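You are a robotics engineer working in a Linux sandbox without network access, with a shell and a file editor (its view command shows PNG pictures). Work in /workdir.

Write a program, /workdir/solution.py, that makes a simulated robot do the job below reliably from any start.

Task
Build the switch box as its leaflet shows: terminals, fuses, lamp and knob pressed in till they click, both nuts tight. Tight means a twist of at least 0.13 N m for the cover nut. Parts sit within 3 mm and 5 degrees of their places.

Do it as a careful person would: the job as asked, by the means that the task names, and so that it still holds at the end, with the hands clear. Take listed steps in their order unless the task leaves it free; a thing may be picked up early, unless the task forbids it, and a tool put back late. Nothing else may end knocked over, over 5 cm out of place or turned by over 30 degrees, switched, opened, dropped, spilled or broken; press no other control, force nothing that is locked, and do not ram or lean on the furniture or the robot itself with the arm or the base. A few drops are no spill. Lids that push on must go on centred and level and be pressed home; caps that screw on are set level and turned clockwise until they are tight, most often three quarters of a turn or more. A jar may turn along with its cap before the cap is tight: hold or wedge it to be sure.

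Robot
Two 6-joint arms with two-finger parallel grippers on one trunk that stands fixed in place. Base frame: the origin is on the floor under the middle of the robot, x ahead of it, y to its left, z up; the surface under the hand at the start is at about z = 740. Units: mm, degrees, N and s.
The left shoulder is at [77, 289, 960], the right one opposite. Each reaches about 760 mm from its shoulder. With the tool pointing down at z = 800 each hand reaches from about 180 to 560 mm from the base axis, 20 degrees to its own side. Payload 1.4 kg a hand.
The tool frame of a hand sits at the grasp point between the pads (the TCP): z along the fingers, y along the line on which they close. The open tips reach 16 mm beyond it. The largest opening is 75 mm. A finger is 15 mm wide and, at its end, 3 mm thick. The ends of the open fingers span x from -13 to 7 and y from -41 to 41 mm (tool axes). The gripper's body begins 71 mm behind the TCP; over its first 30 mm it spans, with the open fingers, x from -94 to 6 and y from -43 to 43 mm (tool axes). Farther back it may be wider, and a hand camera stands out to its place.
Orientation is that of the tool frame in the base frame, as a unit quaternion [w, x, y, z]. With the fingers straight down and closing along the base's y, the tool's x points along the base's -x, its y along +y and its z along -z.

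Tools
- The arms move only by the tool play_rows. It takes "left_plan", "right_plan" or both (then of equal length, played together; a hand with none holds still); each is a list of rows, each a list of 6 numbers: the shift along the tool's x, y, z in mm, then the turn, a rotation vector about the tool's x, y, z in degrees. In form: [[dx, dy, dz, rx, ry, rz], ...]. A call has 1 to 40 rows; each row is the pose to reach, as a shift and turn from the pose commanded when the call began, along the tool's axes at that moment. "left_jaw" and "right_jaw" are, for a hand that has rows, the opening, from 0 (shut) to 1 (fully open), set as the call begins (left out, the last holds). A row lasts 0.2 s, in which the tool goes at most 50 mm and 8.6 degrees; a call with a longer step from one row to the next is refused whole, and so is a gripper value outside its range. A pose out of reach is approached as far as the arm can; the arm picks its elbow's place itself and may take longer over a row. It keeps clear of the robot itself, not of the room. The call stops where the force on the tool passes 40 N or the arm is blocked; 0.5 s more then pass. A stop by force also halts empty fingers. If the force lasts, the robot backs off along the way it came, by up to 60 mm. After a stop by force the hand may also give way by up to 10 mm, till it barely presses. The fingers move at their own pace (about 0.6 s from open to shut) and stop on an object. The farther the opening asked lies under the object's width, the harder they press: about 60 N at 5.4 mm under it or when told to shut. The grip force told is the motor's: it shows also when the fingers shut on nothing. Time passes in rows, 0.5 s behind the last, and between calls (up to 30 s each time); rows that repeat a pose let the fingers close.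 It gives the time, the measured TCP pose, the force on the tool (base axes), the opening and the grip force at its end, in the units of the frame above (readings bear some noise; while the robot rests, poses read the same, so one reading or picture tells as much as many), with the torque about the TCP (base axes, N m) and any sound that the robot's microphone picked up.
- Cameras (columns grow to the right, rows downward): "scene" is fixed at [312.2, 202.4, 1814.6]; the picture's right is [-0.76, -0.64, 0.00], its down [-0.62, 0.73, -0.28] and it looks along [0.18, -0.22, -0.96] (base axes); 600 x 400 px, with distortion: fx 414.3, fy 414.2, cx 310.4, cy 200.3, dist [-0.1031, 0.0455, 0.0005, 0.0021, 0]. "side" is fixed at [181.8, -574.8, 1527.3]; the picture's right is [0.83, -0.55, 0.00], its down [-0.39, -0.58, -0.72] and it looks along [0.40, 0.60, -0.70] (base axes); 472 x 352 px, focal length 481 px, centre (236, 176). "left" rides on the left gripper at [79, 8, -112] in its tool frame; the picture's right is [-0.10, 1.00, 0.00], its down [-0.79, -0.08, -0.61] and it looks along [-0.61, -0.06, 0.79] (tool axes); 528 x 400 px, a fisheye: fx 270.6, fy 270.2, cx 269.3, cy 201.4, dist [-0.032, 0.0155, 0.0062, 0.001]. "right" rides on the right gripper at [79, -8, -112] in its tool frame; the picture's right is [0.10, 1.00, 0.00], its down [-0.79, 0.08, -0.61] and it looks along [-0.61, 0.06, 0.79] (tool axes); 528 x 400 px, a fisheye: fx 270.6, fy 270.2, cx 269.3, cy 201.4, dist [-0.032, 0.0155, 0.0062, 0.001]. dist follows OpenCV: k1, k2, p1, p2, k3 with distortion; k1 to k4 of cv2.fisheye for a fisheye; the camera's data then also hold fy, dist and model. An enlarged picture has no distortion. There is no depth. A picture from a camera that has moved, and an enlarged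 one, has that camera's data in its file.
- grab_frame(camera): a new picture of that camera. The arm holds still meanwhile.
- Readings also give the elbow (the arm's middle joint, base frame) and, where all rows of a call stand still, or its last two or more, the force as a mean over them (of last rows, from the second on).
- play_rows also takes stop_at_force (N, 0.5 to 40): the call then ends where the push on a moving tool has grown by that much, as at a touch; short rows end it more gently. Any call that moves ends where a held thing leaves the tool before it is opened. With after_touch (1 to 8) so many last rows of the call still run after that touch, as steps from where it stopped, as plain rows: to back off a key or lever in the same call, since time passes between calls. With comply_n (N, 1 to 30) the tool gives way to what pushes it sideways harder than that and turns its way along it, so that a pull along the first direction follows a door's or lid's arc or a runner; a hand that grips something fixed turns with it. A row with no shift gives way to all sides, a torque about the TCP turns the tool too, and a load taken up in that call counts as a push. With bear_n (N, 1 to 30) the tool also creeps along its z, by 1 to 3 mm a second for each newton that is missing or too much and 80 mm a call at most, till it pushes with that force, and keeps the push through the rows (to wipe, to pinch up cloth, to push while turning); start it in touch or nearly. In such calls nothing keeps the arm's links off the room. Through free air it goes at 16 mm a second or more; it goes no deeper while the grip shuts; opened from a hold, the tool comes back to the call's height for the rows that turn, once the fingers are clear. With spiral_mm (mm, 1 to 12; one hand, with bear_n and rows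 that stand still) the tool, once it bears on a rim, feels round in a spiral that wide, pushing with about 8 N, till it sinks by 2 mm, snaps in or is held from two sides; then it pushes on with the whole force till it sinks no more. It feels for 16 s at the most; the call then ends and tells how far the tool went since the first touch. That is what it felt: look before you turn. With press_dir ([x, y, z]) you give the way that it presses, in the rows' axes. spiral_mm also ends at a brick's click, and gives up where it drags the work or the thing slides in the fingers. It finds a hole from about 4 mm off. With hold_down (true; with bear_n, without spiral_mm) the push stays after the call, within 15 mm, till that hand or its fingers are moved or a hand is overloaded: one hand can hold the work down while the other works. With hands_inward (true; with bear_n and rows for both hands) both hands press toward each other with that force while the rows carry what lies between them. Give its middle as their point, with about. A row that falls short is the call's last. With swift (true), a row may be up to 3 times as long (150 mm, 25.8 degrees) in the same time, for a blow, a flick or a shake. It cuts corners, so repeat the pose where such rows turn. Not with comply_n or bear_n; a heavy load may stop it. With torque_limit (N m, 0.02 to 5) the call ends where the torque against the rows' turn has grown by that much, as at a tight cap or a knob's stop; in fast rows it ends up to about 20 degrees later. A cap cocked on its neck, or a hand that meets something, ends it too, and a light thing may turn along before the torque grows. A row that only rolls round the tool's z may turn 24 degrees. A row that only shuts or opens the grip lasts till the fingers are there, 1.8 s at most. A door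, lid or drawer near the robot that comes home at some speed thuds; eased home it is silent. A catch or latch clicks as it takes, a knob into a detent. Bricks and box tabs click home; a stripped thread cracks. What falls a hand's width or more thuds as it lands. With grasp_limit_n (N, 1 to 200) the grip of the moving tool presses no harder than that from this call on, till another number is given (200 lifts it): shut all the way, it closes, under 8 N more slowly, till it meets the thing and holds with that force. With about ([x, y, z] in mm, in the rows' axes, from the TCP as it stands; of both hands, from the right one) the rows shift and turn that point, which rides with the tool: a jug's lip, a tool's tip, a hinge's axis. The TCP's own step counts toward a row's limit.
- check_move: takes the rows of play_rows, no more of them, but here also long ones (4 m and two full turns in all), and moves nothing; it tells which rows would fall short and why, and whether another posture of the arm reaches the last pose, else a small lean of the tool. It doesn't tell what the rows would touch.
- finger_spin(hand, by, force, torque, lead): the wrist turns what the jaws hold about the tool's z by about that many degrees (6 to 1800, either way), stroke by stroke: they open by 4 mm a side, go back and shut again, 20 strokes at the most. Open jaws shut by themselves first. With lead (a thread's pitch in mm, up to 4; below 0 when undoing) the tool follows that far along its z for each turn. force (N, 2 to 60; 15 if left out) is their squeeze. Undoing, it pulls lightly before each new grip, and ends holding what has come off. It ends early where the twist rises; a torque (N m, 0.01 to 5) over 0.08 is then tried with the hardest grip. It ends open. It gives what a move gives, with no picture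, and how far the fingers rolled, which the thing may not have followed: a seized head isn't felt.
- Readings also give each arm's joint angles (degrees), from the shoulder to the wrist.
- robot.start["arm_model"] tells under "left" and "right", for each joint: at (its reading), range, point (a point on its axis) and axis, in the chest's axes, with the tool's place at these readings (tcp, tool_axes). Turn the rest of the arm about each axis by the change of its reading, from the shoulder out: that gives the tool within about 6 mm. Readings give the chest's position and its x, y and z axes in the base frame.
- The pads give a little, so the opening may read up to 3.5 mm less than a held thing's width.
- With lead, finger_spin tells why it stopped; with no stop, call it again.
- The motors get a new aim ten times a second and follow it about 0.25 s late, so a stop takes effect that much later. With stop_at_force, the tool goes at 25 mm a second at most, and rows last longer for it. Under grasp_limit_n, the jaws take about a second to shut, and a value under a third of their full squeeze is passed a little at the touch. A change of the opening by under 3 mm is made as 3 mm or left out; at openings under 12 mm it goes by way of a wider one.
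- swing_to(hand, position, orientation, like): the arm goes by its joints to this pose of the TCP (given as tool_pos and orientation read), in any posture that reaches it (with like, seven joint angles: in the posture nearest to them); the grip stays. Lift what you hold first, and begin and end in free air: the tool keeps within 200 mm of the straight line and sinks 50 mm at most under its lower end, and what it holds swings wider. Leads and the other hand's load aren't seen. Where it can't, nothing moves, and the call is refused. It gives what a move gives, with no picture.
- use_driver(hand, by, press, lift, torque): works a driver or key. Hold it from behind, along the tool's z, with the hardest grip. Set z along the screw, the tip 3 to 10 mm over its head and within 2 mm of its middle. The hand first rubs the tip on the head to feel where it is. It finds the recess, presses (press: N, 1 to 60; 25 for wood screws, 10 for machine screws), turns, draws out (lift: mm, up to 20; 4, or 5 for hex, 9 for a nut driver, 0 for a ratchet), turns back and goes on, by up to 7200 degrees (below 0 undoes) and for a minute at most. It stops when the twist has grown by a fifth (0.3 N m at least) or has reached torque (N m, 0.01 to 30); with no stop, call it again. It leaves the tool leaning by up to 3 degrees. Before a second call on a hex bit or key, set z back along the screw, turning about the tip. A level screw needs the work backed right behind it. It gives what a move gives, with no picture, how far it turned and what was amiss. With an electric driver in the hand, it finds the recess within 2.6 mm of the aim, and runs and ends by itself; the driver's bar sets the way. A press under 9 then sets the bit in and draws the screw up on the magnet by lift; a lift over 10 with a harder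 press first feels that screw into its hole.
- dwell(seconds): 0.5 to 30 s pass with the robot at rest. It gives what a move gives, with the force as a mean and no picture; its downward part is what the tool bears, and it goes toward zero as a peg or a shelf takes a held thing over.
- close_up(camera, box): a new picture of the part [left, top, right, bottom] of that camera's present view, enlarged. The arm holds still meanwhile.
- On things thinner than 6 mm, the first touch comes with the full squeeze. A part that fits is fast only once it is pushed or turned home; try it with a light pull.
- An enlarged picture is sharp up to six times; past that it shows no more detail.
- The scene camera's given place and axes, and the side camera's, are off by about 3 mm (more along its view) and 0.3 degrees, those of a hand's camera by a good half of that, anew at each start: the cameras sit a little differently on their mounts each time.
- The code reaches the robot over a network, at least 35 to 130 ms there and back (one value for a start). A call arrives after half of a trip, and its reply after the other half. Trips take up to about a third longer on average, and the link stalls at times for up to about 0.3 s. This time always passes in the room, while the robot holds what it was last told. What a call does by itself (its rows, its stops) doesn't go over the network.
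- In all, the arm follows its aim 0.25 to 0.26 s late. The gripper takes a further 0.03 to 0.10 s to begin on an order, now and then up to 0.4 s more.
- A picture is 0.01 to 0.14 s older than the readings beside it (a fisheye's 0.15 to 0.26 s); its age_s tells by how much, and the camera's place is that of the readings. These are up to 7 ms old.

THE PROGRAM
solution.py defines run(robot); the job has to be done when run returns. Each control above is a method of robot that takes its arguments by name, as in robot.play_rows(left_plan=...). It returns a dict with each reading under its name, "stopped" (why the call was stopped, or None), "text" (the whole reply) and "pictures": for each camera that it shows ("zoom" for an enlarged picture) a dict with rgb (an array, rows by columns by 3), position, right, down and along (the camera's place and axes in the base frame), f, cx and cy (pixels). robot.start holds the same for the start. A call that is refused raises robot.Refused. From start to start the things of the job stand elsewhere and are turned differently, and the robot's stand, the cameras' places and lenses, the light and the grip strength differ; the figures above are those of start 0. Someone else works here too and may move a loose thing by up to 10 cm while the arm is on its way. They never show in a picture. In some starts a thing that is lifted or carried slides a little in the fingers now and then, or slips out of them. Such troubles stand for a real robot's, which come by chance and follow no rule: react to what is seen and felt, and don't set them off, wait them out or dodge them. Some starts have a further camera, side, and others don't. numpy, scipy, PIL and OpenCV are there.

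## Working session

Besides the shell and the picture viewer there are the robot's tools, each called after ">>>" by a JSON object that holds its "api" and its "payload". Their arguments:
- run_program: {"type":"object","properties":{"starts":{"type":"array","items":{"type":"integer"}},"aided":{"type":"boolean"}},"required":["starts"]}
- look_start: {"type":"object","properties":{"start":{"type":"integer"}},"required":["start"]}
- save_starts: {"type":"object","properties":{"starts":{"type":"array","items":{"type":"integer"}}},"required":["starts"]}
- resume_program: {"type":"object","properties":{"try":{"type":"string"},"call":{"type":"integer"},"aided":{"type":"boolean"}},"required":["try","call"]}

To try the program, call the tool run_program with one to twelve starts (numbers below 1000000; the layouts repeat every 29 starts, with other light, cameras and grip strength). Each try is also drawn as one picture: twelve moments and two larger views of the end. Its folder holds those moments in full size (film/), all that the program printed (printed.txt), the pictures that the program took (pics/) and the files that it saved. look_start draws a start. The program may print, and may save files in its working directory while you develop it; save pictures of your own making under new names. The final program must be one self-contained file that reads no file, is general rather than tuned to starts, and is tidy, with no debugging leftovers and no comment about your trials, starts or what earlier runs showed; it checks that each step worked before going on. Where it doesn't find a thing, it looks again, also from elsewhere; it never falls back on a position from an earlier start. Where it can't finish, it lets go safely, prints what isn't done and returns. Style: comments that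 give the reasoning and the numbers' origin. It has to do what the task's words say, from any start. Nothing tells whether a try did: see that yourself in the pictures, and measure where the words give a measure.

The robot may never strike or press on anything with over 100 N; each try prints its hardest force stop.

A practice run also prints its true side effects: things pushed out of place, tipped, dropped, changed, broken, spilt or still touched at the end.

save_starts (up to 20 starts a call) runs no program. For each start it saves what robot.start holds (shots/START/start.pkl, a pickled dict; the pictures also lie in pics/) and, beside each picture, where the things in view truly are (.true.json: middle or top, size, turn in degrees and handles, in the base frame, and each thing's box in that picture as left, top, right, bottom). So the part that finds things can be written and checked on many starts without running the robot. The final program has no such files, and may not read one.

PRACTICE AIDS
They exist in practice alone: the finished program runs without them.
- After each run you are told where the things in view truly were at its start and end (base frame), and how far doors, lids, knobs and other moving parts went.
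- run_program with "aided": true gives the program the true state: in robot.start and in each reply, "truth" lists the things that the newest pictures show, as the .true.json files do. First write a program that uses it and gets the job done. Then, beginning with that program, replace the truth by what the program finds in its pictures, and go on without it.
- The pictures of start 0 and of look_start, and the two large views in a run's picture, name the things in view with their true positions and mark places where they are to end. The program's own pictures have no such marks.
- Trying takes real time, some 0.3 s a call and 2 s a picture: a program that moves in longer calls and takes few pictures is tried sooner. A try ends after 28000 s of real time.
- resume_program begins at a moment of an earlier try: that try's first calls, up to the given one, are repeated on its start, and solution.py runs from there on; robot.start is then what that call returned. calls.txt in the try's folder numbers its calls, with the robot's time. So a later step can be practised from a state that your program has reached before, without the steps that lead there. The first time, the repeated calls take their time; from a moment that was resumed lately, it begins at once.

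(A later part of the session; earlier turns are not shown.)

```bash
cd /workdir; cat lib/geometry.py lib/shapes.py lib/models.py
```

```text
import functools
import heapq
import itertools

import cv2
import numpy as np
from scipy.spatial import ConvexHull, cKDTree
from scipy.spatial.transform import Rotation
from tracing import trace, checkpoint

# ----------------------------------------------------------------------------------------------------
# Geometry. Poses are 4 x 4 matrices, lengths are in mm and angles in degrees.
# ----------------------------------------------------------------------------------------------------

X, Y, Z = np.eye(3)


def rot(vector):
    """The rotation matrix of a rotation vector."""
    return cv2.Rodrigues(np.radians(np.asarray(vector, float)))[0]


def rvec(R):
    return Rotation.from_matrix(R[:3, :3]).as_rotvec(degrees=True)


def frame(R=np.eye(3), p=(0, 0, 0)):
    T = np.eye(4)
    T[:3, :3], T[:3, 3] = R, p
    return T


def shift(p):
    return frame(p=p)


def turn(vector, about=(0, 0, 0)):
    R = rot(vector)
    return frame(R, about - R @ about)


def inv(T):
    return frame(T[:3, :3].T, -T[:3, :3].T @ T[:3, 3])


def apply(T, points):
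    return np.asarray(points, float) @ T[:3, :3].T + T[:3, 3]


def twist(v):
    """A pose from a shift and a rotation vector."""
    return frame(rot(v[3:]), v[:3])


def untwist(T):
    return np.r_[T[:3, 3], rvec(T)]


def norm(v):
    return np.linalg.norm(v, axis=-1)


def unit(v):
    v = np.asarray(v, float)
    return v / np.maximum(norm(v), 1e-9)[..., None]


def angle(a, b):
    return np.degrees(np.arccos(np.clip(unit(a) @ unit(b), -1, 1)))


def between(A, B, share):
    return frame(A[:3, :3] @ rot(share * rvec(inv(A) @ B)), A[:3, 3] + share * (B - A)[:3, 3])


def rectangle(x0, x1, y0, y1, cut=0.0):
    """The outline of a rectangle, its corners cut off by `cut`."""
    if not cut:
        return [(x0, y0), (x1, y0), (x1, y1), (x0, y1)]
    return [(x0 + cut, y0), (x1 - cut, y0), (x1, y0 + cut), (x1, y1 - cut),
            (x1 - cut, y1), (x0 + cut, y1), (x0, y1 - cut), (x0, y0 + cut)]


# ----------------------------------------------------------------------------------------------------
# Kinematics, with the link lengths of robot.start["arm_model"]. The joints are taken as azimuth,
# shoulder, elbow, wrist pitch, wrist yaw and roll, with the same signs for both arms.
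# ----------------------------------------------------------------------------------------------------

SIDE = {'left': 1, 'right': -1}
BASE = {hand: np.array([60.0, 300.0 * side, 960.0]) for hand, side in SIDE.items()}
SHOULDER_OUT, UPPER_ARM, FOREARM, WRIST = 20.0, 264.0, np.array([245.0, 0.0, 60.0]), 74.0
TCP = np.array([44.0, 0.0, 166.3])             # from the wrist's middle, in the tool's axes
DOWN = np.diag([-1.0, 1.0, -1.0])              # the tool's axes with the fingers straight down
# The arm model's ranges, cut to the room ahead. The arm is straight at an elbow of 14 and stops following at 24.
JOINT_LOW = np.array([-100, -60, 24, -88, -88, -118.0])
JOINT_HIGH = np.array([100, 110, 165, 88, 88, 118.0])


def chain(hand, q):
    """The tool's pose, and a point on each joint's axis with that axis."""
    R = rot(Z * q[0])
    points, axes = [BASE[hand]], [Z]
    for link, bend in ((X * SHOULDER_OUT, q[1]), (Z * UPPER_ARM, q[2] - 90), (FOREARM, q[3] - 90)):
        points.append(points[-1] + R @ link)
        axes.append(R[:, 1])
        R = R @ rot(Y * bend)
    points += [points[-1] - R[:, 2] * WRIST] * 2
    axes.append(R[:, 0])
    R = R @ rot(X * q[4])
    axes.append(R[:, 2])
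    R = R @ rot(Z * q[5]) @ DOWN
    return frame(R, points[-1] + R @ TCP), np.array(points), np.array(axes)


def fk(hand, q):
    return chain(hand, q)[0]


def jacobian(hand, q, point=(0, 0, 0)):
    """Shift of a point of the tool and turn of the tool, in the base's axes, for a degree of each joint."""
    T, points, axes = chain(hand, q)
    return np.vstack([np.radians(np.cross(axes, apply(T, point) - points)).T, axes.T])


def ik(hand, T):
    """The joints for one tool pose or an array of them. Out of reach, the elbow comes out straight."""
    R = T[..., :3, :3]
    wrist = T[..., :3, 3] - R @ TCP - BASE[hand]
    azimuth = np.arctan2(wrist[..., 1], wrist[..., 0])
    c, s = np.cos(azimuth)[..., None], np.sin(azimuth)[..., None]
    R = R @ DOWN
    out, across = c * R[..., 0, :] + s * R[..., 1, :], c * R[..., 1, :] - s * R[..., 0, :]
    pitch = np.arctan2(out[..., 2], R[..., 2, 2])
    x = norm(wrist[..., :2]) - SHOULDER_OUT + WRIST * np.sin(pitch)
    z = wrist[..., 2] + WRIST * np.cos(pitch)
    fore = norm(FOREARM)
    bend = np.arccos(np.clip((x * x + z * z - UPPER_ARM ** 2 - fore ** 2) / (2 * UPPER_ARM * fore), -1, 1))
    shoulder = np.arctan2(x, z) - np.arctan2(fore * np.sin(bend), UPPER_ARM + fore * np.cos(bend))
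    elbow = bend + np.arctan2(FOREARM[2], FOREARM[0])
    yaw, roll = np.arcsin(np.clip(-across[..., 2], -1, 1)), np.arctan2(across[..., 0], across[..., 1])
    return np.degrees(np.stack([azimuth, shoulder, elbow, np.pi + pitch - shoulder - elbow, yaw, roll], axis=-1))


def joint_room(q):
    """How far the nearest joint is from its limit. Near straight, the elbow's degrees are worth less."""
    return np.minimum((q - JOINT_LOW) * [1, 1, 0.3, 1, 1, 1], JOINT_HIGH - q).min(axis=-1)


def weight_torques(hand, q):
    """Rough torques (N m) of the links' weights on the joints; only their pattern matters."""
    T, points, axes = chain(hand, q)
    masses = np.array([0, 1.2, 1.0, 0.45, 0.4, 0.7])
    middles = np.vstack([(points[:5] + points[1:]) / 2, points[5] + T[:3, 2] * 75])
    return np.array([np.cross(masses[j:] @ (middles[j:] - points[j]), -Z * 9.81e-3) @ axes[j] for j in range(6)])


def adjoint(T):
    """Takes a twist in the frame T into the frame that T is given in."""
    R = T[:3, :3]
    return np.block([[R, np.radians(np.cross(T[:3, 3], R.T)).T], [np.zeros((3, 3)), R]])


def spread_in(T, deviations):
    """The covariance, in a part's frame, of a twist with these deviations in the frame T (given in the part's)."""
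    return adjoint(T) @ np.diag(np.square(deviations)) @ adjoint(T).T
from geometry import *

# ----------------------------------------------------------------------------------------------------
# Shapes
# ----------------------------------------------------------------------------------------------------


class Shape:
    """A thing as convex solids (to hide and to collide) and as edges (to be found in pictures)."""

    def __init__(self, step):
        self.step = step
        self.hulls, self.rods, self.soft, self.rounding, self.tones = [], [], [], {}, {}
        self.points, self.tangents = np.zeros((0, 3)), np.zeros((0, 3))

    def paint(self, tone):
        """Gives the solid that was added last a colour of its own."""
        self.tones[len(self.hulls) - 1] = tone

    def add_edge(self, points, tangents):
        self.points = np.vstack([self.points, points])
        self.tangents = np.vstack([self.tangents, tangents])

    def line(self, *corners):
        for a, b in zip(np.array(corners[:-1], float), np.array(corners[1:], float)):
            n = max(1, round(norm(b - a) / self.step - 0.13))
            self.add_edge(a + np.outer((np.arange(n) + 0.5) / n, b - a), np.tile(unit(b - a), (n, 1)))

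    def circle(self, x, y, z, r):
        a = np.linspace(0, 2 * np.pi, max(12, int(2 * np.pi * r / self.step)), endpoint=False)
        self.add_edge(np.c_[x + r * np.cos(a), y + r * np.sin(a), z + 0 * a], np.c_[-np.sin(a), np.cos(a), 0 * a])

    def prism(self, outline, axis, low, high, edges='lhs'):
        """A convex outline drawn out along an axis, with edges at its (l)ow end, (h)igh end and (s)ides."""
        ends = [np.insert(np.array(outline, float), axis, v, axis=1) for v in (low, high)]
        self.hulls.append(np.vstack(ends))
        for key, ring in zip('lh', ends):
            if key in edges:
                self.line(*ring, ring[0])
        if 's' in edges:
            for a, b in zip(*ends):
                self.line(a, b)

    def block(self, x0, x1, y0, y1, z0, z1, edges='lhs', cut=0.0):
        self.prism(rectangle(x0, x1, y0, y1, cut), 2, z0, z1, edges)

    def soft_block(self, low, high, r):
        """A block whose edges are rounded with radius r."""
        self.block(*np.c_[low, high].ravel(), '')
        self.rounding[len(self.hulls) - 1] = 0.35 * r
        middle, half, axes = np.add(low, high) / 2, np.subtract(high, low) / 2 - r, np.eye(3)
        for k, a, b in itertools.product(range(3), (-1, 1), (-1, 1)):
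            a, b = a * axes[k - 1], b * axes[k - 2]
            for t in np.linspace(-half[k], half[k], round(2 * half[k] / self.step - 0.13) + 2)[1:-1]:
                self.soft.append([middle + (a + b) * half + t * axes[k], axes[k], a * r, b * r])

    def rod(self, x, y, r, z0, z1, edges='lhs'):
        a = np.arange(12) * np.pi / 6
        self.prism(np.c_[x + r * np.cos(a), y + r * np.sin(a)], 2, z0, z1, '')
        for key, z in zip('lh', (z0, z1)):
            if key in edges:
                self.circle(x, y, z, r)
        if 's' in edges:
            self.rods.append((x, y, r, z0, z1))

    def dome(self, r, z0, z1, rounding):
        """A rod round the z axis whose upper edge is rounded."""
        self.rods.append((0, 0, r, z0, z1 - rounding))
        outs = np.array([rot(Z * a) @ X for a in np.arange(0, 360, 360 / int(2 * np.pi * r / self.step))])
        self.soft += [[out * (r - rounding) + Z * (z1 - rounding), np.cross(Z, out), out * rounding, Z * rounding]
                      for out in outs]
        rings = ((r, z0), (r, z1 - rounding), (r - 0.3 * rounding, z1 - 0.3 * rounding), (r - rounding, z1))
        self.hulls.append(np.array([rot(Z * a) @ (x, 0, z) for x, z in rings for a in range(0, 360, 30)]))

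    def done(self):
        faces = [np.unique(ConvexHull(h).equations.round(5), axis=0) for h in self.hulls]
        most = max(len(f) for f in faces)
        self.planes = np.array([np.vstack([f] + [f[:1]] * (most - len(f))) for f in faces], np.float32)
        self.rounding = np.array([[self.rounding.get(i, 0)] for i in range(len(faces))], np.float32)
        self.corners = np.vstack(self.hulls)
        self.low, self.high = self.corners.min(axis=0), self.corners.max(axis=0)
        self.soft = np.reshape(self.soft, (-1, 4, 3))
        return self

    def edges(self, eye):
        """Points and tangents of all edges, with the outlines of round parts as seen from `eye`."""
        points, tangents = [self.points], [self.tangents]
        if len(self.soft):
            # A rounded edge shows where the view grazes it; a tight one also between two faces that are seen.
            core, along, a, b = self.soft.transpose(1, 0, 2)
            facing = [((eye - core - n) * n).sum(axis=1) > 0 for n in (a, b)]
            graze = unit(np.cross(along, eye - core))
            graze *= np.sign((graze * (a + b)).sum(axis=1, keepdims=True))
            out = np.where((facing[0] != facing[1])[:, None], graze, unit(a + b) * (norm(a) < 2.6)[:, None])
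            points.append(core + out * norm(a)[:, None])
            tangents.append(along)
        for x, y, r, z0, z1 in self.rods:
            n = max(2, round((z1 - z0) / self.step - 0.13))
            z = z0 + (np.arange(n) + 0.5) / n * (z1 - z0)
            toward = np.arctan2(eye[1] - y, eye[0] - x)
            aside = np.arccos(r / max(np.hypot(eye[0] - x, eye[1] - y), r))
            for a in (toward - aside, toward + aside):
                points.append(np.c_[x + r * np.cos(a) + 0 * z, y + r * np.sin(a) + 0 * z, z])
                tangents.append(np.tile(Z, (n, 1)))
        return np.vstack(points), np.vstack(tangents)

    def hides(self, points, eye, grow=-0.12):
        """Which points the solids, grown by `grow`, hide from `eye`."""
        normal, offset = self.planes[..., :3], self.planes[..., 3] + self.rounding - np.float32(grow)
        start = (normal @ eye.astype(np.float32) + offset)[..., None]
        rate = normal @ (points - eye).astype(np.float32).T
        t = -start / np.where(np.abs(rate) < 1e-6, np.float32(1e-6), rate)
        enter = np.where(rate <= -1e-6, t, 0).max(axis=1)
        leave = np.where(rate > -1e-6, t, 1).min(axis=1)
        return (enter < np.minimum(leave, 1)).any(axis=0)

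    def distance(self, points):
        """Each point's distance from the nearest solid (below 0 inside; too small off corners)."""
        heights = self.planes[..., :3] @ np.asarray(points, np.float32).T + self.planes[..., 3:]
        return heights.max(axis=1).min(axis=0)

    def top(self, points):
        """The height of the highest solid over or under each point (-inf beside them all)."""
        sides = self.planes[..., :2] @ np.asarray(points, np.float32)[:, :2].T + self.planes[..., 3:]
        up = self.planes[..., 2:3]
        z = np.where(up > 0.01, -sides / np.maximum(up, 0.01), np.inf).min(axis=1)
        return np.where((sides + up * z[:, None]).max(axis=1) < 0.05, z, -np.inf).max(axis=0)

    def skin(self):
        """Points on the solids' edges, at most 4 mm apart."""
        pairs = [h[list(pair)] for h in self.hulls for face in ConvexHull(h).simplices
                 for pair in itertools.combinations(face, 2)]
        points = np.vstack([np.linspace(a, b, int(norm(b - a) / 4) + 2) for a, b in pairs])
        return points[np.unique((points / 2).round(), axis=0, return_index=True)[1]]
from shapes import *

# ----------------------------------------------------------------------------------------------------
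# The things. All sizes were measured in enlarged pictures. The box's frame has its origin on the board
# under the box's middle; the switch is at its -x side and the rail at its +y end.
# ----------------------------------------------------------------------------------------------------

RIM, COVER_TOP, STUD_TOP, SHAFT_TOP = 42.0, 45.0, 58.0, 55.0
RAIL_X, RAIL_TOP, HOLDER_TOP = 15.95, 11.0, 18.0
SLOTS, HOLDERS, STUDS = (16.0, 33.0, 50.0), (-15.9, -45.9), (76.0, -76.0)     # their y
NOTCH_X, NOTCH_Y, NOTCH_FLOOR = -30.0, 90.0, 20.0
SHAFT, LAMP_HOLE = (-36.0, 40.0), (-36.0, -40.0)
BOARD, BOARD_HALF = 12.0, np.array([160.0, 330.0])      # its thickness, and half its size round the box
NESTS, NEST_TOP = [(35.0, -175.0), (35.0, -235.0)], 12.0      # pairs of bars on which a fuse can stand
LAMP_RING, COVER_REST = (35.0, -295.0), (85.0, 225.0)


def box_shape():
    s = Shape(2.0)
    for m in (1, -1):
        s.block(m * 58.9, m * 56, -91.5, 91.5, 0, RIM, '')
        s.line((m * 58.9, -91.5, RIM), (m * 58.9, 91.5, RIM))
        for z in (4.3, RIM):
            s.line((m * 56, -88.5, z), (m * 56, 88.5, z))
        s.line((-56, m * 88.5, 4.3), (56, m * 88.5, 4.3))
        for z in (1.1, 3.6):        # the base plate
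            s.line((-59, m * 91.6, z), (59, m * 91.6, z))
            s.line((m * 59, -91.6, z), (m * 59, 91.6, z))
        for corner, notch in ((-58.9, NOTCH_X - 11), (58.9, NOTCH_X + 11)):
            s.block(corner, notch, m * 91.5, m * 88.5, 0, RIM, '')
            for y, x in ((m * 91.5, corner), (m * 88.5, corner * 56 / 59)):
                s.line((x, y, RIM), (notch, y, RIM), (notch, y, NOTCH_FLOOR), (NOTCH_X, y, NOTCH_FLOOR))
            s.line((corner, m * 91.5, 4), (corner, m * 91.5, RIM))
        s.block(NOTCH_X - 11, NOTCH_X + 11, m * 91.5, m * 88.5, 0, NOTCH_FLOOR, '')
    s.block(-58.9, 58.9, -91.5, 91.5, 0, 4.3, '')
    for y in STUDS:
        s.rod(0, y, 4.85, 4, RIM)
        s.paint('brass')
        s.rod(0, y, 2.85, RIM, STUD_TOP - 1, 's')
        s.circle(0, y, STUD_TOP, 1.9)
    s.rod(*SHAFT, 12.8, 4, 35.85)
    s.paint('dark')
    s.rod(*SHAFT, 3.0, 36, SHAFT_TOP - 1, 's')
    s.circle(*SHAFT, SHAFT_TOP + 0.2, 1.8)
    for y in HOLDERS:
        s.block(RAIL_X - 22.9, RAIL_X + 22.9, y - 10.85, y + 10.85, 4.6, HOLDER_TOP, 'lh', 2.0)
        for m in (1, -1):
            s.circle(RAIL_X + m * 12, y, HOLDER_TOP, 3.35)
    s.block(RAIL_X - 11, RAIL_X + 11, 4, 61.9, 4, RAIL_TOP, 'h')
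    s.paint('brass')
    for y in 7.5 + 17 * np.arange(4):       # the dividers between the terminals' slots
        s.prism([(y - 0.65, RAIL_TOP), (y + 0.65, RAIL_TOP), (y + 0.65, 17), (y, 19.1), (y - 0.65, 17)],
                0, RAIL_X - 11, RAIL_X + 11, '')
        s.paint('dark')
        s.line((RAIL_X - 11, y, 19.1), (RAIL_X + 11, y, 19.1))
        for m in (1, -1):
            s.line(*[(RAIL_X + x, y + m * 0.65, z) for x, z in ((-11, 17), (-11, RAIL_TOP), (11, RAIL_TOP), (11, 17))])
    return s.done()


def fixtures_shape():
    """What stands fixed on the board beside the box."""
    s = Shape(1.5)
    for (x, y), m in itertools.product(NESTS, (1, -1)):
        s.block(x - 21, x + 21, y + m * 4.5, y + m * 11.5, 0, NEST_TOP)
    for a in range(0, 360, 45):
        s.prism([np.add(LAMP_RING, rot(Z * b)[:2, 0] * r) for b, r in ((a, 9), (a, 12.5), (a + 45, 12.5), (a + 45, 9))],
                2, 0, 11.5, '')
    s.block(*np.add(np.repeat(COVER_REST, 2), (-58, 58, -70, 70)), 0, NEST_TOP, '')
    return s.done()


def ground_shape():
    """The board and the table under it."""
    s = Shape(8.0)
    s.block(*np.c_[-BOARD_HALF, BOARD_HALF].ravel(), -BOARD, 0, 'h')
    s.block(-600, 600, -900, 900, -BOARD - 50, -BOARD, '')
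    return s.done()


def surroundings_shape():
    """Room that is left to other things: all behind the board, and a low layer off its ends."""
    s = Shape(8.0)
    x, y = BOARD_HALF
    s.block(x + 35, 600, -900, 900, -BOARD, 300, '')
    for m in (1, -1):
        s.block(-x - 40, 600, m * (y + 60), m * 900, -BOARD, 30, '')
    return s.done()


# A part's frame has its origin in the part's middle and stands as the part does in the finished box.
def terminal_shape():
    s = Shape(1.3)
    s.soft_block((-20, -7, -8), (20, 7, 14), 0.8)
    for m in (1, -1):
        s.prism([(m * 20, -8), (m * 20, -14), (m * 13.4, -14), (m * 11.3, -10.9), (m * 11.3, -8)], 1, -7, 7)
        s.circle(m * 9, 0, 14.2, 3.5)
        s.line(*[(m * 20.1, y, z) for y, z in rectangle(-4, 4, -3, 5) + [(-4, -3)]])
    return s.done()


def fuse_shape():
    s = Shape(1.3)
    s.soft_block((-21, -9, -4), (21, 9, 14), 1.5)
    for m in (1, -1):
        s.rod(m * 12, 0, 2.95, -11, -4, 'hs')
        s.paint('brass')
        s.rod(m * 12, 0, 1.3, -14, -11, 'l')
    return s.done()


def grommet_shape():
    s = Shape(1.3)
    s.block(-10.6, 10.6, -2.02, 2.02, -8.7, 12.6, '')
    for m in (1, -1):
        flange = [(m * y, z) for y, z in ((6.55, 12.6), (6.55, -12.6), (3.53, -12.6), (2.02, -9.6), (2.02, 12.6))]
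        s.prism(flange, 0, -14.05, 14.05, 'lh')
        for y, z in flange[:3]:
            s.line((-14.05, y, z), (14.05, y, z))
        s.line(*[(m * x, y, 12.6) for x, y in ((14.05, 2.02), (10.6, 2.02), (10.6, -2.02), (14.05, -2.02))])
        s.line((m * 10.6, 2.02, -8.7), (m * 10.6, -2.02, -8.7))
    return s.done()


def nut_shape():
    s = Shape(1.1)
    s.rod(0, 0, 10.7, -2.35, 7.4)
    s.rod(0, 0, 7.2, -7.3, -2.35, 'ls')
    s.circle(0, 0, 7.4, 3.2)
    s.circle(0, 0, -7.3, 3.6)
    return s.done()


def knob_shape():
    s = Shape(1.3)
    s.rod(0, 0, 13.7, -8, 3, 'ls')
    s.dome(13.1, 3, 8, 1.8)
    return s.done()


def lamp_shape():
    s = Shape(1.0)
    s.dome(8.8, 3.8, 16, 4.1)
    s.circle(0, 0, 3.8, 8.8)
    s.rod(0, 0, 10.95, 0, 2.5, 'ls')
    s.paint('pale')
    s.circle(0, 0, 3.1, 10.45)
    s.rod(0, 0, 7.4, -16, 0, 'ls')
    return s.done()


def cover_shape():
    """The cover's origin is in the middle of its upper face."""
    s = Shape(2.0)
    s.block(-59.95, 59.95, -92.4, 92.4, -3, 0, 'h', 3.0)
    holes = [(0, y, 3.7) for y in STUDS] + [(45, y, 1.6) for y in (7.8, 18.8, 29.8)]
    for x, y, r in holes + [(*SHAFT, 4.1), (*LAMP_HOLE, 7.8)]:
        s.circle(x, y, 0, r)
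    for x in (35.9, 41.4):          # a slot
        s.line((x, 62, 0), (x, 74, 0))
    s.block(4, 16, -30, 30, 11, 21.5, '')       # the handle
    s.paint('dark')
    for m in (1, -1):
        s.block(4.6, 15.4, m * 29.1, m * 19.2, 0, 11, 'l')
        s.paint('dark')
    return s.done()


BOX, FIXTURES, GROUND, SURROUNDINGS = box_shape(), fixtures_shape(), ground_shape(), surroundings_shape()

# A finger is a wedge with a flat inner face. Rows: the tool's z, the x of its slanted back, its thickness.
TIP, FINGER_FRONT = 16.0, 6.5
FINGER = np.array([(TIP, -5.5, 2.6), (0, -19, 5.0), (-14, -28, 7.8), (-30, -49, 18), (-50, -94, 26), (-66, -94, 26)])
PAD = 0.4                                      # a finger's face lies this much outside the opening read


@functools.lru_cache(None)
def gripper_shape(opening):
    """The gripper as its camera sees it, with the fingers' outlines as edges."""
    s = Shape(1.0)
    for m in (1, -1):
        def out(thickness):
            return m * (opening / 2 + PAD + thickness)
        for rows in zip(FINGER[:-1], FINGER[1:]):
            s.hulls.append(np.array([(x, out(y), z) for z, back, thick in rows
                                     for x in (FINGER_FRONT, back) for y in (0, thick)]))
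        s.line((-26.3, out(0), -12), (-17.5, out(0), 2), (-5.3, out(0), 15.5), (5.5, out(0), TIP))
        s.line(*[(FINGER_FRONT, out(y), z) for y, z in ((0.3, 15), (1.8, 15), (2.6, 14), (5, 0), (7.8, -14))])
    s.block(-94, FINGER_FRONT, -45, 45, -100, -60, '')
    return s.done()


def gripper_skin():
    """Points all over the shut gripper, and for each the way it goes as the fingers open."""
    points, sides = [], []
    for z in np.r_[np.arange(TIP, -30, -3.0), np.arange(-32, -67, -6.0)]:
        back, thick = (np.interp(-z, -FINGER[:, 0], FINGER[:, k]) for k in (1, 2))
        gap = 3 if z > -30 else 8
        xs = np.linspace(back, FINGER_FRONT, int((FINGER_FRONT - back) / gap) + 2)
        ys = np.linspace(0, thick, int(thick / gap) + 2)
        for x, y, m in itertools.product(xs, ys, (1, -1)):
            if x in xs[[0, -1]] or y in ys[[0, -1]]:
                points.append((x, m * (y + PAD), z))
                sides.append(m)
    # The body, the motor and wrist behind it, the camera's rod, and the camera on either side of it.
    for box in ((-94, 6.5, -45, 45, -101, -66), (-80, -8, -36, 36, -200, -101),
                (0, 75, -14, 14, -127, -115), (74, 98, -20, 20, -133, -108)):
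        grid = [np.linspace(a, b, int((b - a) / 12) + 2) for a, b in zip(box[::2], box[1::2])]
        shell = [p for p in itertools.product(*grid) if any(v in g[[0, -1]] for v, g in zip(p, grid))]
        points += shell
        sides += [0] * len(shell)
    return np.array(points), np.outer(sides, Y / 2)


SKIN, SKIN_OPENING = gripper_skin()
SKIN_HULL = SKIN[ConvexHull(SKIN).vertices]
```

```bash
cd /workdir; cat lib/vision.py lib/arm.py
```

```text
from models import *

# ----------------------------------------------------------------------------------------------------
# Fitting shapes to pictures
# ----------------------------------------------------------------------------------------------------


def camera_frame(picture):
    axes = np.array([picture['right'], picture['down'], picture['along']], float).T
    return frame(Rotation.from_matrix(axes).as_matrix(), picture['position'])


def lens_pixels(picture, points):
    """Where points (camera's frame) show in a camera's whole picture, with its lens's distortion."""
    ray = points[:, :2] / np.maximum(points[:, 2:], 1)
    r = norm(ray)[:, None] + 1e-9
    d = picture.get('dist', np.zeros(4))
    if picture.get('model') == 'fisheye':
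        t = np.arctan(r)
        ray = ray * t / r * (1 + d[0] * t ** 2 + d[1] * t ** 4 + d[2] * t ** 6 + d[3] * t ** 8)
    else:
        ray = ray * (1 + d[0] * np.minimum(r, 1) ** 2 + d[1] * np.minimum(r, 1) ** 4)
    return ray * [picture['f'], picture.get('fy', picture['f'])] + [picture['cx'], picture['cy']]


def zoom_box(picture, points, least=0):
    """The part of a camera's picture to enlarge so that it shows the points, if any of them are in view."""
    size = np.array(picture['rgb'].shape[1::-1])
    uv = np.clip(lens_pixels(picture, points), 0, size)
    # An enlarged picture gains detail up to six times.
    form = np.ones(2) if picture.get('model') == 'fisheye' else size / size[0]
    half = np.minimum(form * max((np.ptp(uv, axis=0) / form).max() / 2 + 3, size[0] / 12, least), size / 2)
    middle = np.clip((uv.min(axis=0) + uv.max(axis=0)) / 2, half, size - half)
    return [int(v) for v in np.r_[middle - half, middle + half]]


class View:
    """An enlarged (so undistorted) picture, its camera's pose, and the things that may hide others in it."""

    def __init__(self, picture, T, screens=()):
        self.rgb, self.T, self.screens = picture['rgb'], T, list(screens)
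        self.f, self.centre = picture['f'], np.array([picture['cx'], picture['cy']]) - 0.5
        self.size = np.array(self.rgb.shape[1::-1])
        self.tone = cv2.GaussianBlur(self.rgb.astype(np.float32), (0, 0), 0.8) + 25

    def pixels(self, points):
        """Pixels of points that are given in the camera's frame."""
        return points[..., :2] / np.maximum(points[..., 2:], 1) * self.f + self.centre

    def project(self, points):
        return self.pixels(apply(inv(self.T), points))

    def rays(self, uv):
        return np.c_[(np.atleast_2d(uv) - self.centre) / self.f, np.ones(len(np.atleast_2d(uv)))] @ self.T[:3, :3].T

    def inside(self, uv, rim=3):
        return ((uv >= rim) & (uv <= self.size - 1 - rim)).all(axis=-1)

    def unscreened(self, points):
        """Which points no screen hides."""
        free = np.ones(len(points), bool)
        for shape, place, grow in self.screens:
            back = inv(place)
            free[free] = ~shape.hides(apply(back, points[free]), apply(back, self.T[:3, 3]), grow)
        return free

    def visible(self, shape, T):
        """Points and tangents (shape's frame) of the edges that can be seen with the shape at T."""
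        eye = apply(inv(T), self.T[:3, 3])
        points, tangents = shape.edges(eye)
        end_on = np.abs((unit(points - eye) * tangents).sum(axis=1)) > 0.97
        keep = np.flatnonzero(self.inside(self.project(apply(T, points))) & ~end_on)
        keep = keep[~shape.hides(points[keep], eye)]
        keep = keep[self.unscreened(apply(T, points[keep]))]
        return points[keep], tangents[keep]

    def normals(self, points, tangents):
        """Pixels of edge points (camera's frame) and the edges' normals in the picture."""
        uv = self.pixels(points)
        along = unit(self.pixels(points + 0.2 * tangents) - uv)
        return uv, np.c_[-along[:, 1], along[:, 0]]

    def crossings(self, uv, normal, reach):
        """Edges met within `reach` pixels along each normal: their offsets and their weights (0 to 1)."""
        steps = np.arange(-reach - 2, reach + 3)
        along = np.c_[normal[:, 1], -normal[:, 0]]
        profile = 0
        for side in (-2, 0, 2):
            at = (uv[:, None] + side * along[:, None] + steps[:, None] * normal[:, None]).astype(np.float32)
            profile = profile + cv2.remap(self.tone, at, None, cv2.INTER_LINEAR, borderMode=cv2.BORDER_REPLICATE) / 3
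        slope = norm(profile[:, 2:] - profile[:, :-2])
        before, here, after = slope[:, :-2], slope[:, 1:-1], slope[:, 2:]
        peak = (here > before) & (here >= after)
        offset = steps[2:-2] + peak * 0.5 * (before - after) / np.minimum(before - 2 * here + after, -1e-6)
        # An edge is to count alike in light and shade. A step of 8 % is about three times the pictures' grain.
        step = norm((profile[:, 3:-1] - profile[:, 1:-3]) / profile[:, 2:-2])
        return offset, peak * step ** 3 / (step ** 3 + 0.08 ** 3)

    def misses(self, points, tangents, T, blur):
        """Each edge point's miss in pixels, its weight, and its derivative by a twist in the shape's frame.

        Edges that are found farther off than about `blur` pixels count little."""
        C = inv(self.T) @ T
        seen = apply(C, points)
        uv, normal = self.normals(seen, tangents @ C[:3, :3].T)
        offset, weight = self.crossings(uv, normal, int(2.5 * blur) + 1)
        weight = weight * np.exp(-0.5 * (offset / blur) ** 2)
        miss = (weight * offset).sum(axis=1) / (weight.sum(axis=1) + 1e-6)
        slope = np.c_[normal, -(normal * seen[:, :2]).sum(axis=1) / seen[:, 2]] * self.f / seen[:, 2:] @ C[:3, :3]
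        return miss, weight.max(axis=1), np.c_[slope, np.radians(np.cross(points, slope))]


class Fit:
    """A shape moved from T till its edges lie on those of the pictures.

    `spread` is the covariance (or six deviations) of the twist, in the shape's frame, by which the shape may
    differ from `prior`. `found` is the share of its `count` visible edge points that the pictures show."""

    def __init__(self, views, shape, T, spread, blurs=(6, 4, 2.5, 1.5, 1.2), prior=None):
        prior = T if prior is None else prior
        spread = np.asarray(spread, float)
        stiff = np.linalg.inv(spread) if spread.ndim == 2 else np.diag(spread ** -2.0)
        found, self.information = np.zeros(0), np.zeros((6, 6))
        for blur in blurs:
            seen = [(view, *view.visible(shape, T)) for view in views]
            seen = [s for s in seen if len(s[1]) > 3]
            for _ in range(3 if seen else 0):
                terms = [view.misses(points, tangents, T, blur) for view, points, tangents in seen]
                miss, found, slope = (np.concatenate(x) for x in zip(*terms))
                # Neighbouring points err alike, so each counts as a measure to two blurs only.
                weighted = slope * found[:, None] / (2 * blur) ** 2
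                self.information = weighted.T @ slope
                pull = weighted.T @ miss - stiff @ untwist(inv(prior) @ T)
                T = T @ twist(np.linalg.solve(self.information + stiff, pull))
        self.T, self.count, self.found = T, len(found), found.sum() / max(len(found), 1)
        self.shown = found, [apply(T, points) for _, points, _ in seen]
        self.change = untwist(inv(prior) @ T)
        self.strain = float(self.change @ stiff @ self.change)
        self.spread = np.linalg.inv(self.information + stiff)

    def evidence(self, view, cell):
        """The length of edges, in cells of so many pixels, that speak for the fit, less those that speak against it.

        Edges that fall together in the picture count once."""
        found, points = self.shown
        if not len(points):
            return 0.0
        cells = np.unique(view.project(points[0]) // cell, axis=0, return_inverse=True)[1].ravel()
        return (np.bincount(cells, found) / np.bincount(cells) - 0.35).sum()


def search(view, shape, T, reach, turns=(0,), count=3):
    """Poses of the shape whose edges suit the picture best, up to `reach` pixels aside and turned by `turns`."""
    small = cv2.resize(np.log(view.tone), None, fx=0.5, fy=0.5, interpolation=cv2.INTER_AREA)
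    gx, gy = (cv2.Sobel(small, cv2.CV_32F, *d, scale=0.25) for d in ((1, 0), (0, 1)))
    whole = np.sqrt((gx ** 2 + gy ** 2).sum(axis=2))
    n = int(reach / 2)
    maps = []
    for a in np.arange(12) * np.pi / 12:
        across = norm(gx * np.cos(a) + gy * np.sin(a))
        suits = (across / (whole + 1e-6)) ** 8 * whole ** 2 / (whole ** 2 + 0.15 ** 2)
        maps.append(np.pad(cv2.GaussianBlur(suits.astype(np.float32), (0, 0), 1.2), n))
    points, tangents = view.visible(shape, T)
    if len(points) < 4:
        return [T]
    some = slice(None, None, 1 + len(points) // 300)
    middle = apply(inv(view.T) @ T, points.mean(axis=0))
    results = []
    for degrees in turns:
        C = turn(unit(middle) * degrees) @ inv(view.T) @ T
        uv, normal = view.normals(apply(C, points[some]), tangents[some] @ C[:3, :3].T)
        kind = np.round(np.arctan2(normal[:, 1], normal[:, 0]) * 12 / np.pi).astype(int) % 12
        score = np.zeros((2 * n + 1, 2 * n + 1), np.float32)
        for (u, v), k in zip((uv[view.inside(uv)] / 2).astype(int), kind[view.inside(uv)]):
            score += maps[k][v:v + 2 * n + 1, u:u + 2 * n + 1]
        for v, u in np.argwhere((score == cv2.dilate(score, np.ones((5, 5)))) & (score > 0.7 * score.max())):
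            aim = np.r_[(view.pixels(middle) + 2 * np.array([u - n, v - n]) - view.centre) / view.f, 1]
            results.append((score[v, u], view.T @ turn(np.degrees(np.cross(unit(middle), unit(aim)))) @ C))
    results.sort(key=lambda result: -result[0])
    return [pose for _, pose in results[:count]] or [T]


def scene_view(robot, points, zoom, scale):
    """Enlarged scene pictures that cover the points, joined into one view straight down with `scale` pixels a mm."""
    lens = robot.start['pictures']['scene']
    size = np.array(lens['rgb'].shape[1::-1])
    T = frame(np.c_[-Y, -X, -Z], lens['position'])
    f = scale * (T[2, 3] - points[:, 2].min())
    seen = apply(inv(T), points)
    uv = seen[:, :2] / seen[:, 2:] * f
    lens_matrix = np.c_[np.eye(3, 2) * f, np.r_[-uv.min(axis=0), 1]]
    rgb = np.zeros((*np.ptp(uv, axis=0).astype(int)[::-1], 3), np.uint8)
    # The tiles overlap by an eighth, since an enlarged picture doesn't bend as the whole one does.
    uv = np.clip(lens_pixels(lens, apply(inv(camera_frame(lens)), points)), 0, size)
    half, pitch = size / zoom / 2, size / zoom * 7 / 8
    for tile in np.unique((uv - uv.min(axis=0)) // pitch, axis=0):
        middle = np.clip(uv.min(axis=0) + (tile + 0.5) * pitch, half, size - half)
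        picture = robot.close_up(camera='scene', box=[int(v) for v in np.r_[middle - half, middle + half]])['pictures']['zoom']
        own = [[picture['f'], 0, picture['cx'] - 0.5], [0, picture['f'], picture['cy'] - 0.5], [0, 0, 1]]
        warp = lens_matrix @ T[:3, :3].T @ camera_frame(picture)[:3, :3] @ np.linalg.inv(own)
        cv2.warpPerspective(picture['rgb'], warp, rgb.shape[1::-1], rgb, cv2.INTER_LINEAR, cv2.BORDER_TRANSPARENT)
    return View({'rgb': rgb, 'f': f, 'cx': lens_matrix[0, 2] + 0.5, 'cy': lens_matrix[1, 2] + 0.5}, T)
from vision import *

# ----------------------------------------------------------------------------------------------------
# An arm: moving its soft, sticky joints, and knowing where its tool truly is
# ----------------------------------------------------------------------------------------------------

# These were measured on the arms. A sliding joint trails its aim by LEAD (rows: going down, going up),
# and by LAG seconds of its speed; a joint at rest starts only when the aim leads by KICK more, and it
# comes to rest within about SCATTER of where it should.
LEAD = np.array([[-0.33, -1.45, -0.85, -0.75, -0.68, -0.55], [0.3, 1.15, 0.6, 0.7, 0.65, 0.55]])
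KICK = np.array([0.03, 0.35, 0.25, 0.15, 0.2, 0.15])
SCATTER = np.array([0.09, 0.2, 0.25, 0.18, 0.1, 0.1])
LAG = np.array([0, 0, 0, 0.13, 0.13, 0.1])
STIFFNESS = np.array([80, 78, 76, 10, 10, 10.0])        # N m a radian
FLEX = 0.13                                             # mm that the tool seems to sink for each N it pushes
BACKLASH = 0.17                                         # play between a motor and its link, to each side
ROW_TIME, ROW_SHIFT, ROW_TURN, MOST_ROWS = 0.2, 48.0, 8.3, 40
FULL_OPENING = 75.0

# How the true tool may differ from the readings: the deviation of each unknown.
UNKNOWNS = {'offset': [3.0] * 6,                        # of the joints' zeros
            'sag': [0.01, 0.3, 0.3, 1, 1, 0.01],        # degrees for each N m of the links' weight
            'slack': [0.15, 0.1, 0.1, 0.1, 0.15, 0.15],
            'base': [4, 4, 3, 0.35, 0.35, 0.3],         # the arm's stand against the box as first seen
            'local': [0.6, 0.6, 0.6, 0.12, 0.12, 0.12],     # what is left over; it fades as the arm moves
            'mount': [1.8, 1.8, 2.2, 0.2, 0.2, 0.2]}    # of the camera on the gripper
OFFSET, SAG, SLACK, STAND, LOCAL, MOUNT = (slice(6 * i, 6 * i + 6) for i in range(6))
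DEVIATION = np.concatenate(list(UNKNOWNS.values()))


class Blocked(Exception):
    """The robot stopped a move by itself."""


def read_pose(reply, hand):
    w, x, y, z = reply[hand + '_orientation']
    return frame(Rotation.from_quat([x, y, z, w]).as_matrix(), reply[hand + '_tool_pos'])


class Arm:
    def __init__(self, robot, hand):
        self.robot, self.hand = robot, hand
        self.lens = robot.start['pictures'][hand]
        self.mount = inv(read_pose(robot.start, hand)) @ camera_frame(self.lens)
        self.lead = LEAD.copy()
        self.x, self.P = np.zeros(len(DEVIATION)), np.diag(DEVIATION ** 2)
        self.x[SLACK] = -BACKLASH * np.array([1, 0.6, 0.6, 0.5, 1, 0.8])
        self.q, self.slack, self.sounds, self.load = None, np.zeros(6), [], (0, None)
        self.take(robot.start)
        self.aim, self.aim_known = self.q.copy(), False

    # Readings

    def take(self, reply):
        """Takes in a reply's readings. The joints are read to 0.1 degrees; the tool's place is finer."""
        j, m = reply[self.hand + '_joint angles'], SIDE[self.hand]
        q = np.array([-m * j[0], j[1], j[3], j[4], m * (j[5] - 90), m * j[6]])
        J = jacobian(self.hand, q)[:3]
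        q = q + J.T @ np.linalg.solve(J @ J.T + 9 * np.eye(3), reply[self.hand + '_tool_pos'] - fk(self.hand, q)[:3, 3])
        if self.q is not None:
            self.slack = np.clip(self.slack + (q - self.q) / BACKLASH, -1, 1)
            kept = np.exp(-norm(jacobian(self.hand, q) @ (q - self.q) * [1, 1, 1, 4, 4, 4]) / 250)
            self.x[LOCAL] *= kept
            self.P[LOCAL] *= kept
            self.P[:, LOCAL] *= kept
            self.P[LOCAL, LOCAL] += np.diag((1 - kept ** 2) * DEVIATION[LOCAL] ** 2)
        self.q, self.reply = q, reply
        self.opening, self.squeeze = reply[self.hand + '_gripper_width'], reply[self.hand + '_gripper_force']
        self.force, self.torque = np.array(reply[self.hand + '_force']), np.array(reply[self.hand + '_wrist_torque'])
        self.sounds += [line for line in reply['text'].splitlines() if line.startswith('heard')]

    def errors(self, q, x):
        return x[OFFSET] + x[SAG] * weight_torques(self.hand, q) + x[SLACK] * self.slack

    def tool(self, q=None, x=None):
        """The true pose of the tool at the joint readings q."""
        q, x = self.q if q is None else q, self.x if x is None else x
        return self.stand(x) @ fk(self.hand, q + self.errors(q, x)) @ twist(x[LOCAL])

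    def stand(self, x):
        return shift(x[STAND][:3]) @ turn(x[STAND][3:], BASE[self.hand])

    def camera(self, q=None, x=None):
        return self.tool(q, x) @ self.mount @ twist((self.x if x is None else x)[MOUNT])

    def joints(self, T):
        """The joint readings at which the tool truly is at T. For an array of poses the sag is taken as now."""
        q = ik(self.hand, inv(self.stand(self.x)) @ T @ inv(twist(self.x[LOCAL])))
        return q - self.errors(q - self.errors(q, self.x) if q.ndim == 1 else self.q, self.x)

    # Seeing

    def look(self, points, margin=0):
        """An enlarged picture that shows these points, and spans at least `margin` pixels to each side."""
        box = zoom_box(self.lens, apply(inv(self.camera()), points), margin)
        picture = self.robot.close_up(camera=self.hand, box=box)['pictures']['zoom']
        return View(picture, self.camera(), [(gripper_shape(round(self.opening)), self.tool(), 1.5)])

    def learn(self, view, shape, T, on_hand=False, play=0.15):
        """Corrects the arm's errors by a shape whose pose is known, in the room or on the hand (a Kalman step).

        The shape may have so many mm of `play` on the level. Returns the pose that it is seen in, if it is."""
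        def seen(x):
            return inv(self.mount @ twist(x[MOUNT]) if on_hand else self.camera(x=x)) @ T
        back, before = inv(seen(self.x)), self.x.copy()
        H = np.array([untwist(back @ seen(self.x + 0.01 * e)) / 0.01 for e in np.eye(len(self.x))]).T
        spread = H @ self.P @ H.T + np.diag([play, play, 0.15, 0.06, 0.06, 0.4 * play]) ** 2
        prior = view.T @ seen(self.x)
        doubt = 2.5 * np.sqrt(np.diag(spread))
        reach, swivel = norm(doubt[:3]) * view.f / norm(seen(self.x)[:3, 3]), int(doubt[3:].max() / 2)
        starts = search(view, shape, prior, min(reach, 130), 2 * np.arange(-swivel, swivel + 1), 4) if reach > 12 else [prior]
        fit = max((Fit([view], shape, start, spread, prior=prior) for start in starts), key=lambda f: f.found)
        trace('learn', self.hand, len(starts), fit.count, fit.found, fit.strain, fit.change, view=view, items=[(shape, fit.T)])
        if fit.found < 0.45 or fit.count < 40 or fit.strain > 60:
            return None
        gain = self.P @ H.T @ np.linalg.inv(spread)
        for _ in range(3):
            self.x = before + gain @ (fit.change - untwist(back @ seen(self.x)) + H @ (self.x - before))
        self.P -= gain @ (spread - fit.spread) @ gain.T
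        return self.camera() @ inv(view.T) @ fit.T

    # Moving

    def play(self, aims, opening=None, **options):
        """Plays a list of joint aims as rows, splitting steps that are too long for a row."""
        poses = [fk(self.hand, self.aim)]
        for a, b in zip([self.aim, *aims], aims):
            step = untwist(inv(poses[-1]) @ fk(self.hand, b))
            n = int(1.05 * max(norm(step[:3]) / ROW_SHIFT, norm(step[3:]) / ROW_TURN) / (3 if 'swift' in options else 1)) + 1
            poses += [fk(self.hand, a + (b - a) * (i + 1) / n) for i in range(n)]
        if opening is not None:
            options[self.hand + '_jaw'] = float(np.clip(opening / FULL_OPENING, 0, 1))
        self.aim = np.array(aims[-1])
        while len(poses) > 1:
            # A call's rows turn by less than half a turn, so that their rotation vectors run on smoothly.
            rows = (untwist(inv(poses[0]) @ T) for T in poses[1:1 + MOST_ROWS])
            rows = [row.tolist() for row in itertools.takewhile(lambda row: norm(row[3:]) < 155, rows)]
            poses = poses[len(rows):]
            self.take(self.robot.play_rows(**{self.hand + '_plan': rows}, **options))
            if self.reply['stopped']:
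                self.aim, self.aim_known = self.q.copy(), False
                raise Blocked(self.reply['stopped'])

    def swing(self, q):
        """A move by the robot's own planner, after which the aim is known exactly."""
        T = fk(self.hand, q)
        x, y, z, w = Rotation.from_matrix(T[:3, :3]).as_quat()
        self.take(self.robot.swing_to(hand=self.hand, position=T[:3, 3].tolist(), orientation=[w, x, y, z]))
        self.aim, self.aim_known = np.array(q), not self.reply['stopped']

    def bearing(self, q):
        """How far the joints' aims have to lead to bear the load in the hand."""
        weight, middle = self.load
        return self.loading(Z * weight, middle, q=q) if weight else np.zeros(6)

    def leading(self, path):
        """The aims that take the joints along a path (a point a row), with friction, lag and load allowed for."""
        lead = np.clip(self.aim - self.q - self.bearing(self.q), *self.lead)
        aims, last, sense = [], self.q, np.zeros(6)
        for q in path:
            moves = np.abs(q - last) > 0.08
            now = np.where(moves, np.sign(q - last), sense)
            lead = np.where(moves, np.where(q > last, *self.lead[::-1]), lead)
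            aims.append(np.where(moves, q, last) + lead + moves * (q - last) * LAG / ROW_TIME
                        + (now != sense) * now * KICK / 2 + self.bearing(q))
            last, sense = np.where(moves, q, last), now
        return aims

    def follow(self, path, opening=None, rests=3, **options):
        """Goes along a path of joint readings. Three rows of rest let the arm stand still in the next picture."""
        before, path = self.q, list(path) + [path[-1]] * rests
        self.play(self.leading(path), opening, **options)
        # A joint that has slid some way shows its friction.
        lead, slid = self.aim - self.q - self.bearing(self.q), self.q - before
        for k, sense in enumerate((-1, 1)):
            shows = (sense * slid > 2) & (np.abs(lead - self.lead[k]) < 0.6) & (rests == 3)
            self.lead[k] += 0.12 * shows * (lead - self.lead[k])
        trace('  lead', np.where(np.abs(slid) > 2, lead, np.nan), self.load[0])

    def line(self, T, speed=40.0):
        """The path that takes the tool straight to T, at `speed` mm a second and slower toward its end."""
        here = self.tool()
        step = untwist(inv(here) @ T)
        n = int(max(norm(step[:3]), 5 * norm(step[3:])) / speed / ROW_TIME * 1.3) + 1
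        return [self.joints(between(here, T, np.sin(np.pi / 2 * (i + 1) / n))) for i in range(n)]

    def go(self, T, speed=40.0, opening=None, rests=3):
        self.follow(self.line(T, speed), opening, rests)

    def miss(self, T, point=(0, 0, 0)):
        """What is missing till the tool is at T: the shift of a point of it and the turn, in the base's axes."""
        here = self.tool()
        return np.r_[apply(T, point) - apply(here, point), rvec(T @ inv(here))]

    def settle(self, T, point=(0, 0, 0), within=(0.7, 2.0, 1.2, 1.2), tries=5):
        """Trims the tool's pose till a point of it is `within` T: sideways, in height, in lean and in turn.

        A joint lands only roughly where it is sent, so each trim moves just those joints that gain by it.
        The sideways miss is taken as it will be once the shoulder has made up for the miss in height.
        Returns the miss that is left, in multiples of `within`."""
        for attempt in range(tries + 1):
            J = jacobian(self.hand, self.q, point)
            measure = np.eye(6)
            measure[:2, 2] = -J[:2, 1] / J[2, 1]
            measure /= np.array(within)[[0, 0, 1, 2, 2, 3], None]
            miss = measure @ self.miss(T, point)
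            trace('  settle', attempt, miss)
            worst = max(norm(miss[:2]), abs(miss[2]), norm(miss[3:5]), abs(miss[5]))
            if worst < 1 + 0.08 * attempt or attempt == tries:
                return worst
            best = (np.inf, None)
            for used in np.array(list(itertools.product((0, 1), repeat=6))[1:]):
                A = measure @ J * used
                step = np.linalg.solve(A.T @ A + 0.15 * np.eye(6), A.T @ miss)
                left = norm(miss - A @ step) ** 2 + ((A * SCATTER) ** 2).sum()
                best = min(best, (left, step), key=lambda option: option[0])
            step = best[1]
            aim = self.slack_aim() + step + np.sign(step) * self.friction()
            self.play([aim + np.sign(step) * KICK, aim, aim])

    def slack_aim(self):
        """The aim at which no joint strains against its friction, so that none creeps."""
        return self.q + self.lead.mean(axis=0) + self.bearing(self.q)

    def friction(self):
        return np.ptp(self.lead, axis=0) / 2

    def raised(self, T, point, height):
        """The pose from which the shoulder alone lowers a point of the tool by `height` to where it is at T."""
        q = self.joints(T)
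        return self.tool(q + np.eye(6)[1] * height / jacobian(self.hand, q, point)[2, 1])

    def lowering(self, height, point):
        """Aims that lower a point of the tool by the shoulder alone: the other joints stick, and add no error."""
        step = -height / jacobian(self.hand, self.q, point)[2, 1]
        return [self.slack_aim() + np.eye(6)[1] * (self.friction() + share * step) for share in (0.5, 0.8, 1, 1, 1)]

    def loading(self, force, point=(0, 0, 0), torque=(0, 0, 0), q=None):
        """How far the joints' aims have to lead for the tool to push with `force` at a point and to twist."""
        J = jacobian(self.hand, self.q if q is None else q, point)
        return np.degrees((np.degrees(J[:3]).T @ force / 1000 + J[3:].T @ torque) / STIFFNESS)

    def pressing(self, T, point, force):
        """The aim at which the tool, being at T, pushes down through one of its points with `force`."""
        return self.slack_aim() + self.joints(T) - self.q + self.loading(-Z * force, point) + np.eye(6)[1] * self.friction()

    def ramp(self, aim, rows):
        self.play([*np.linspace(self.aim, aim, rows + 1)[1:], aim])

    def jaws(self, opening, **options):
        self.play([self.aim], opening, **options)
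```

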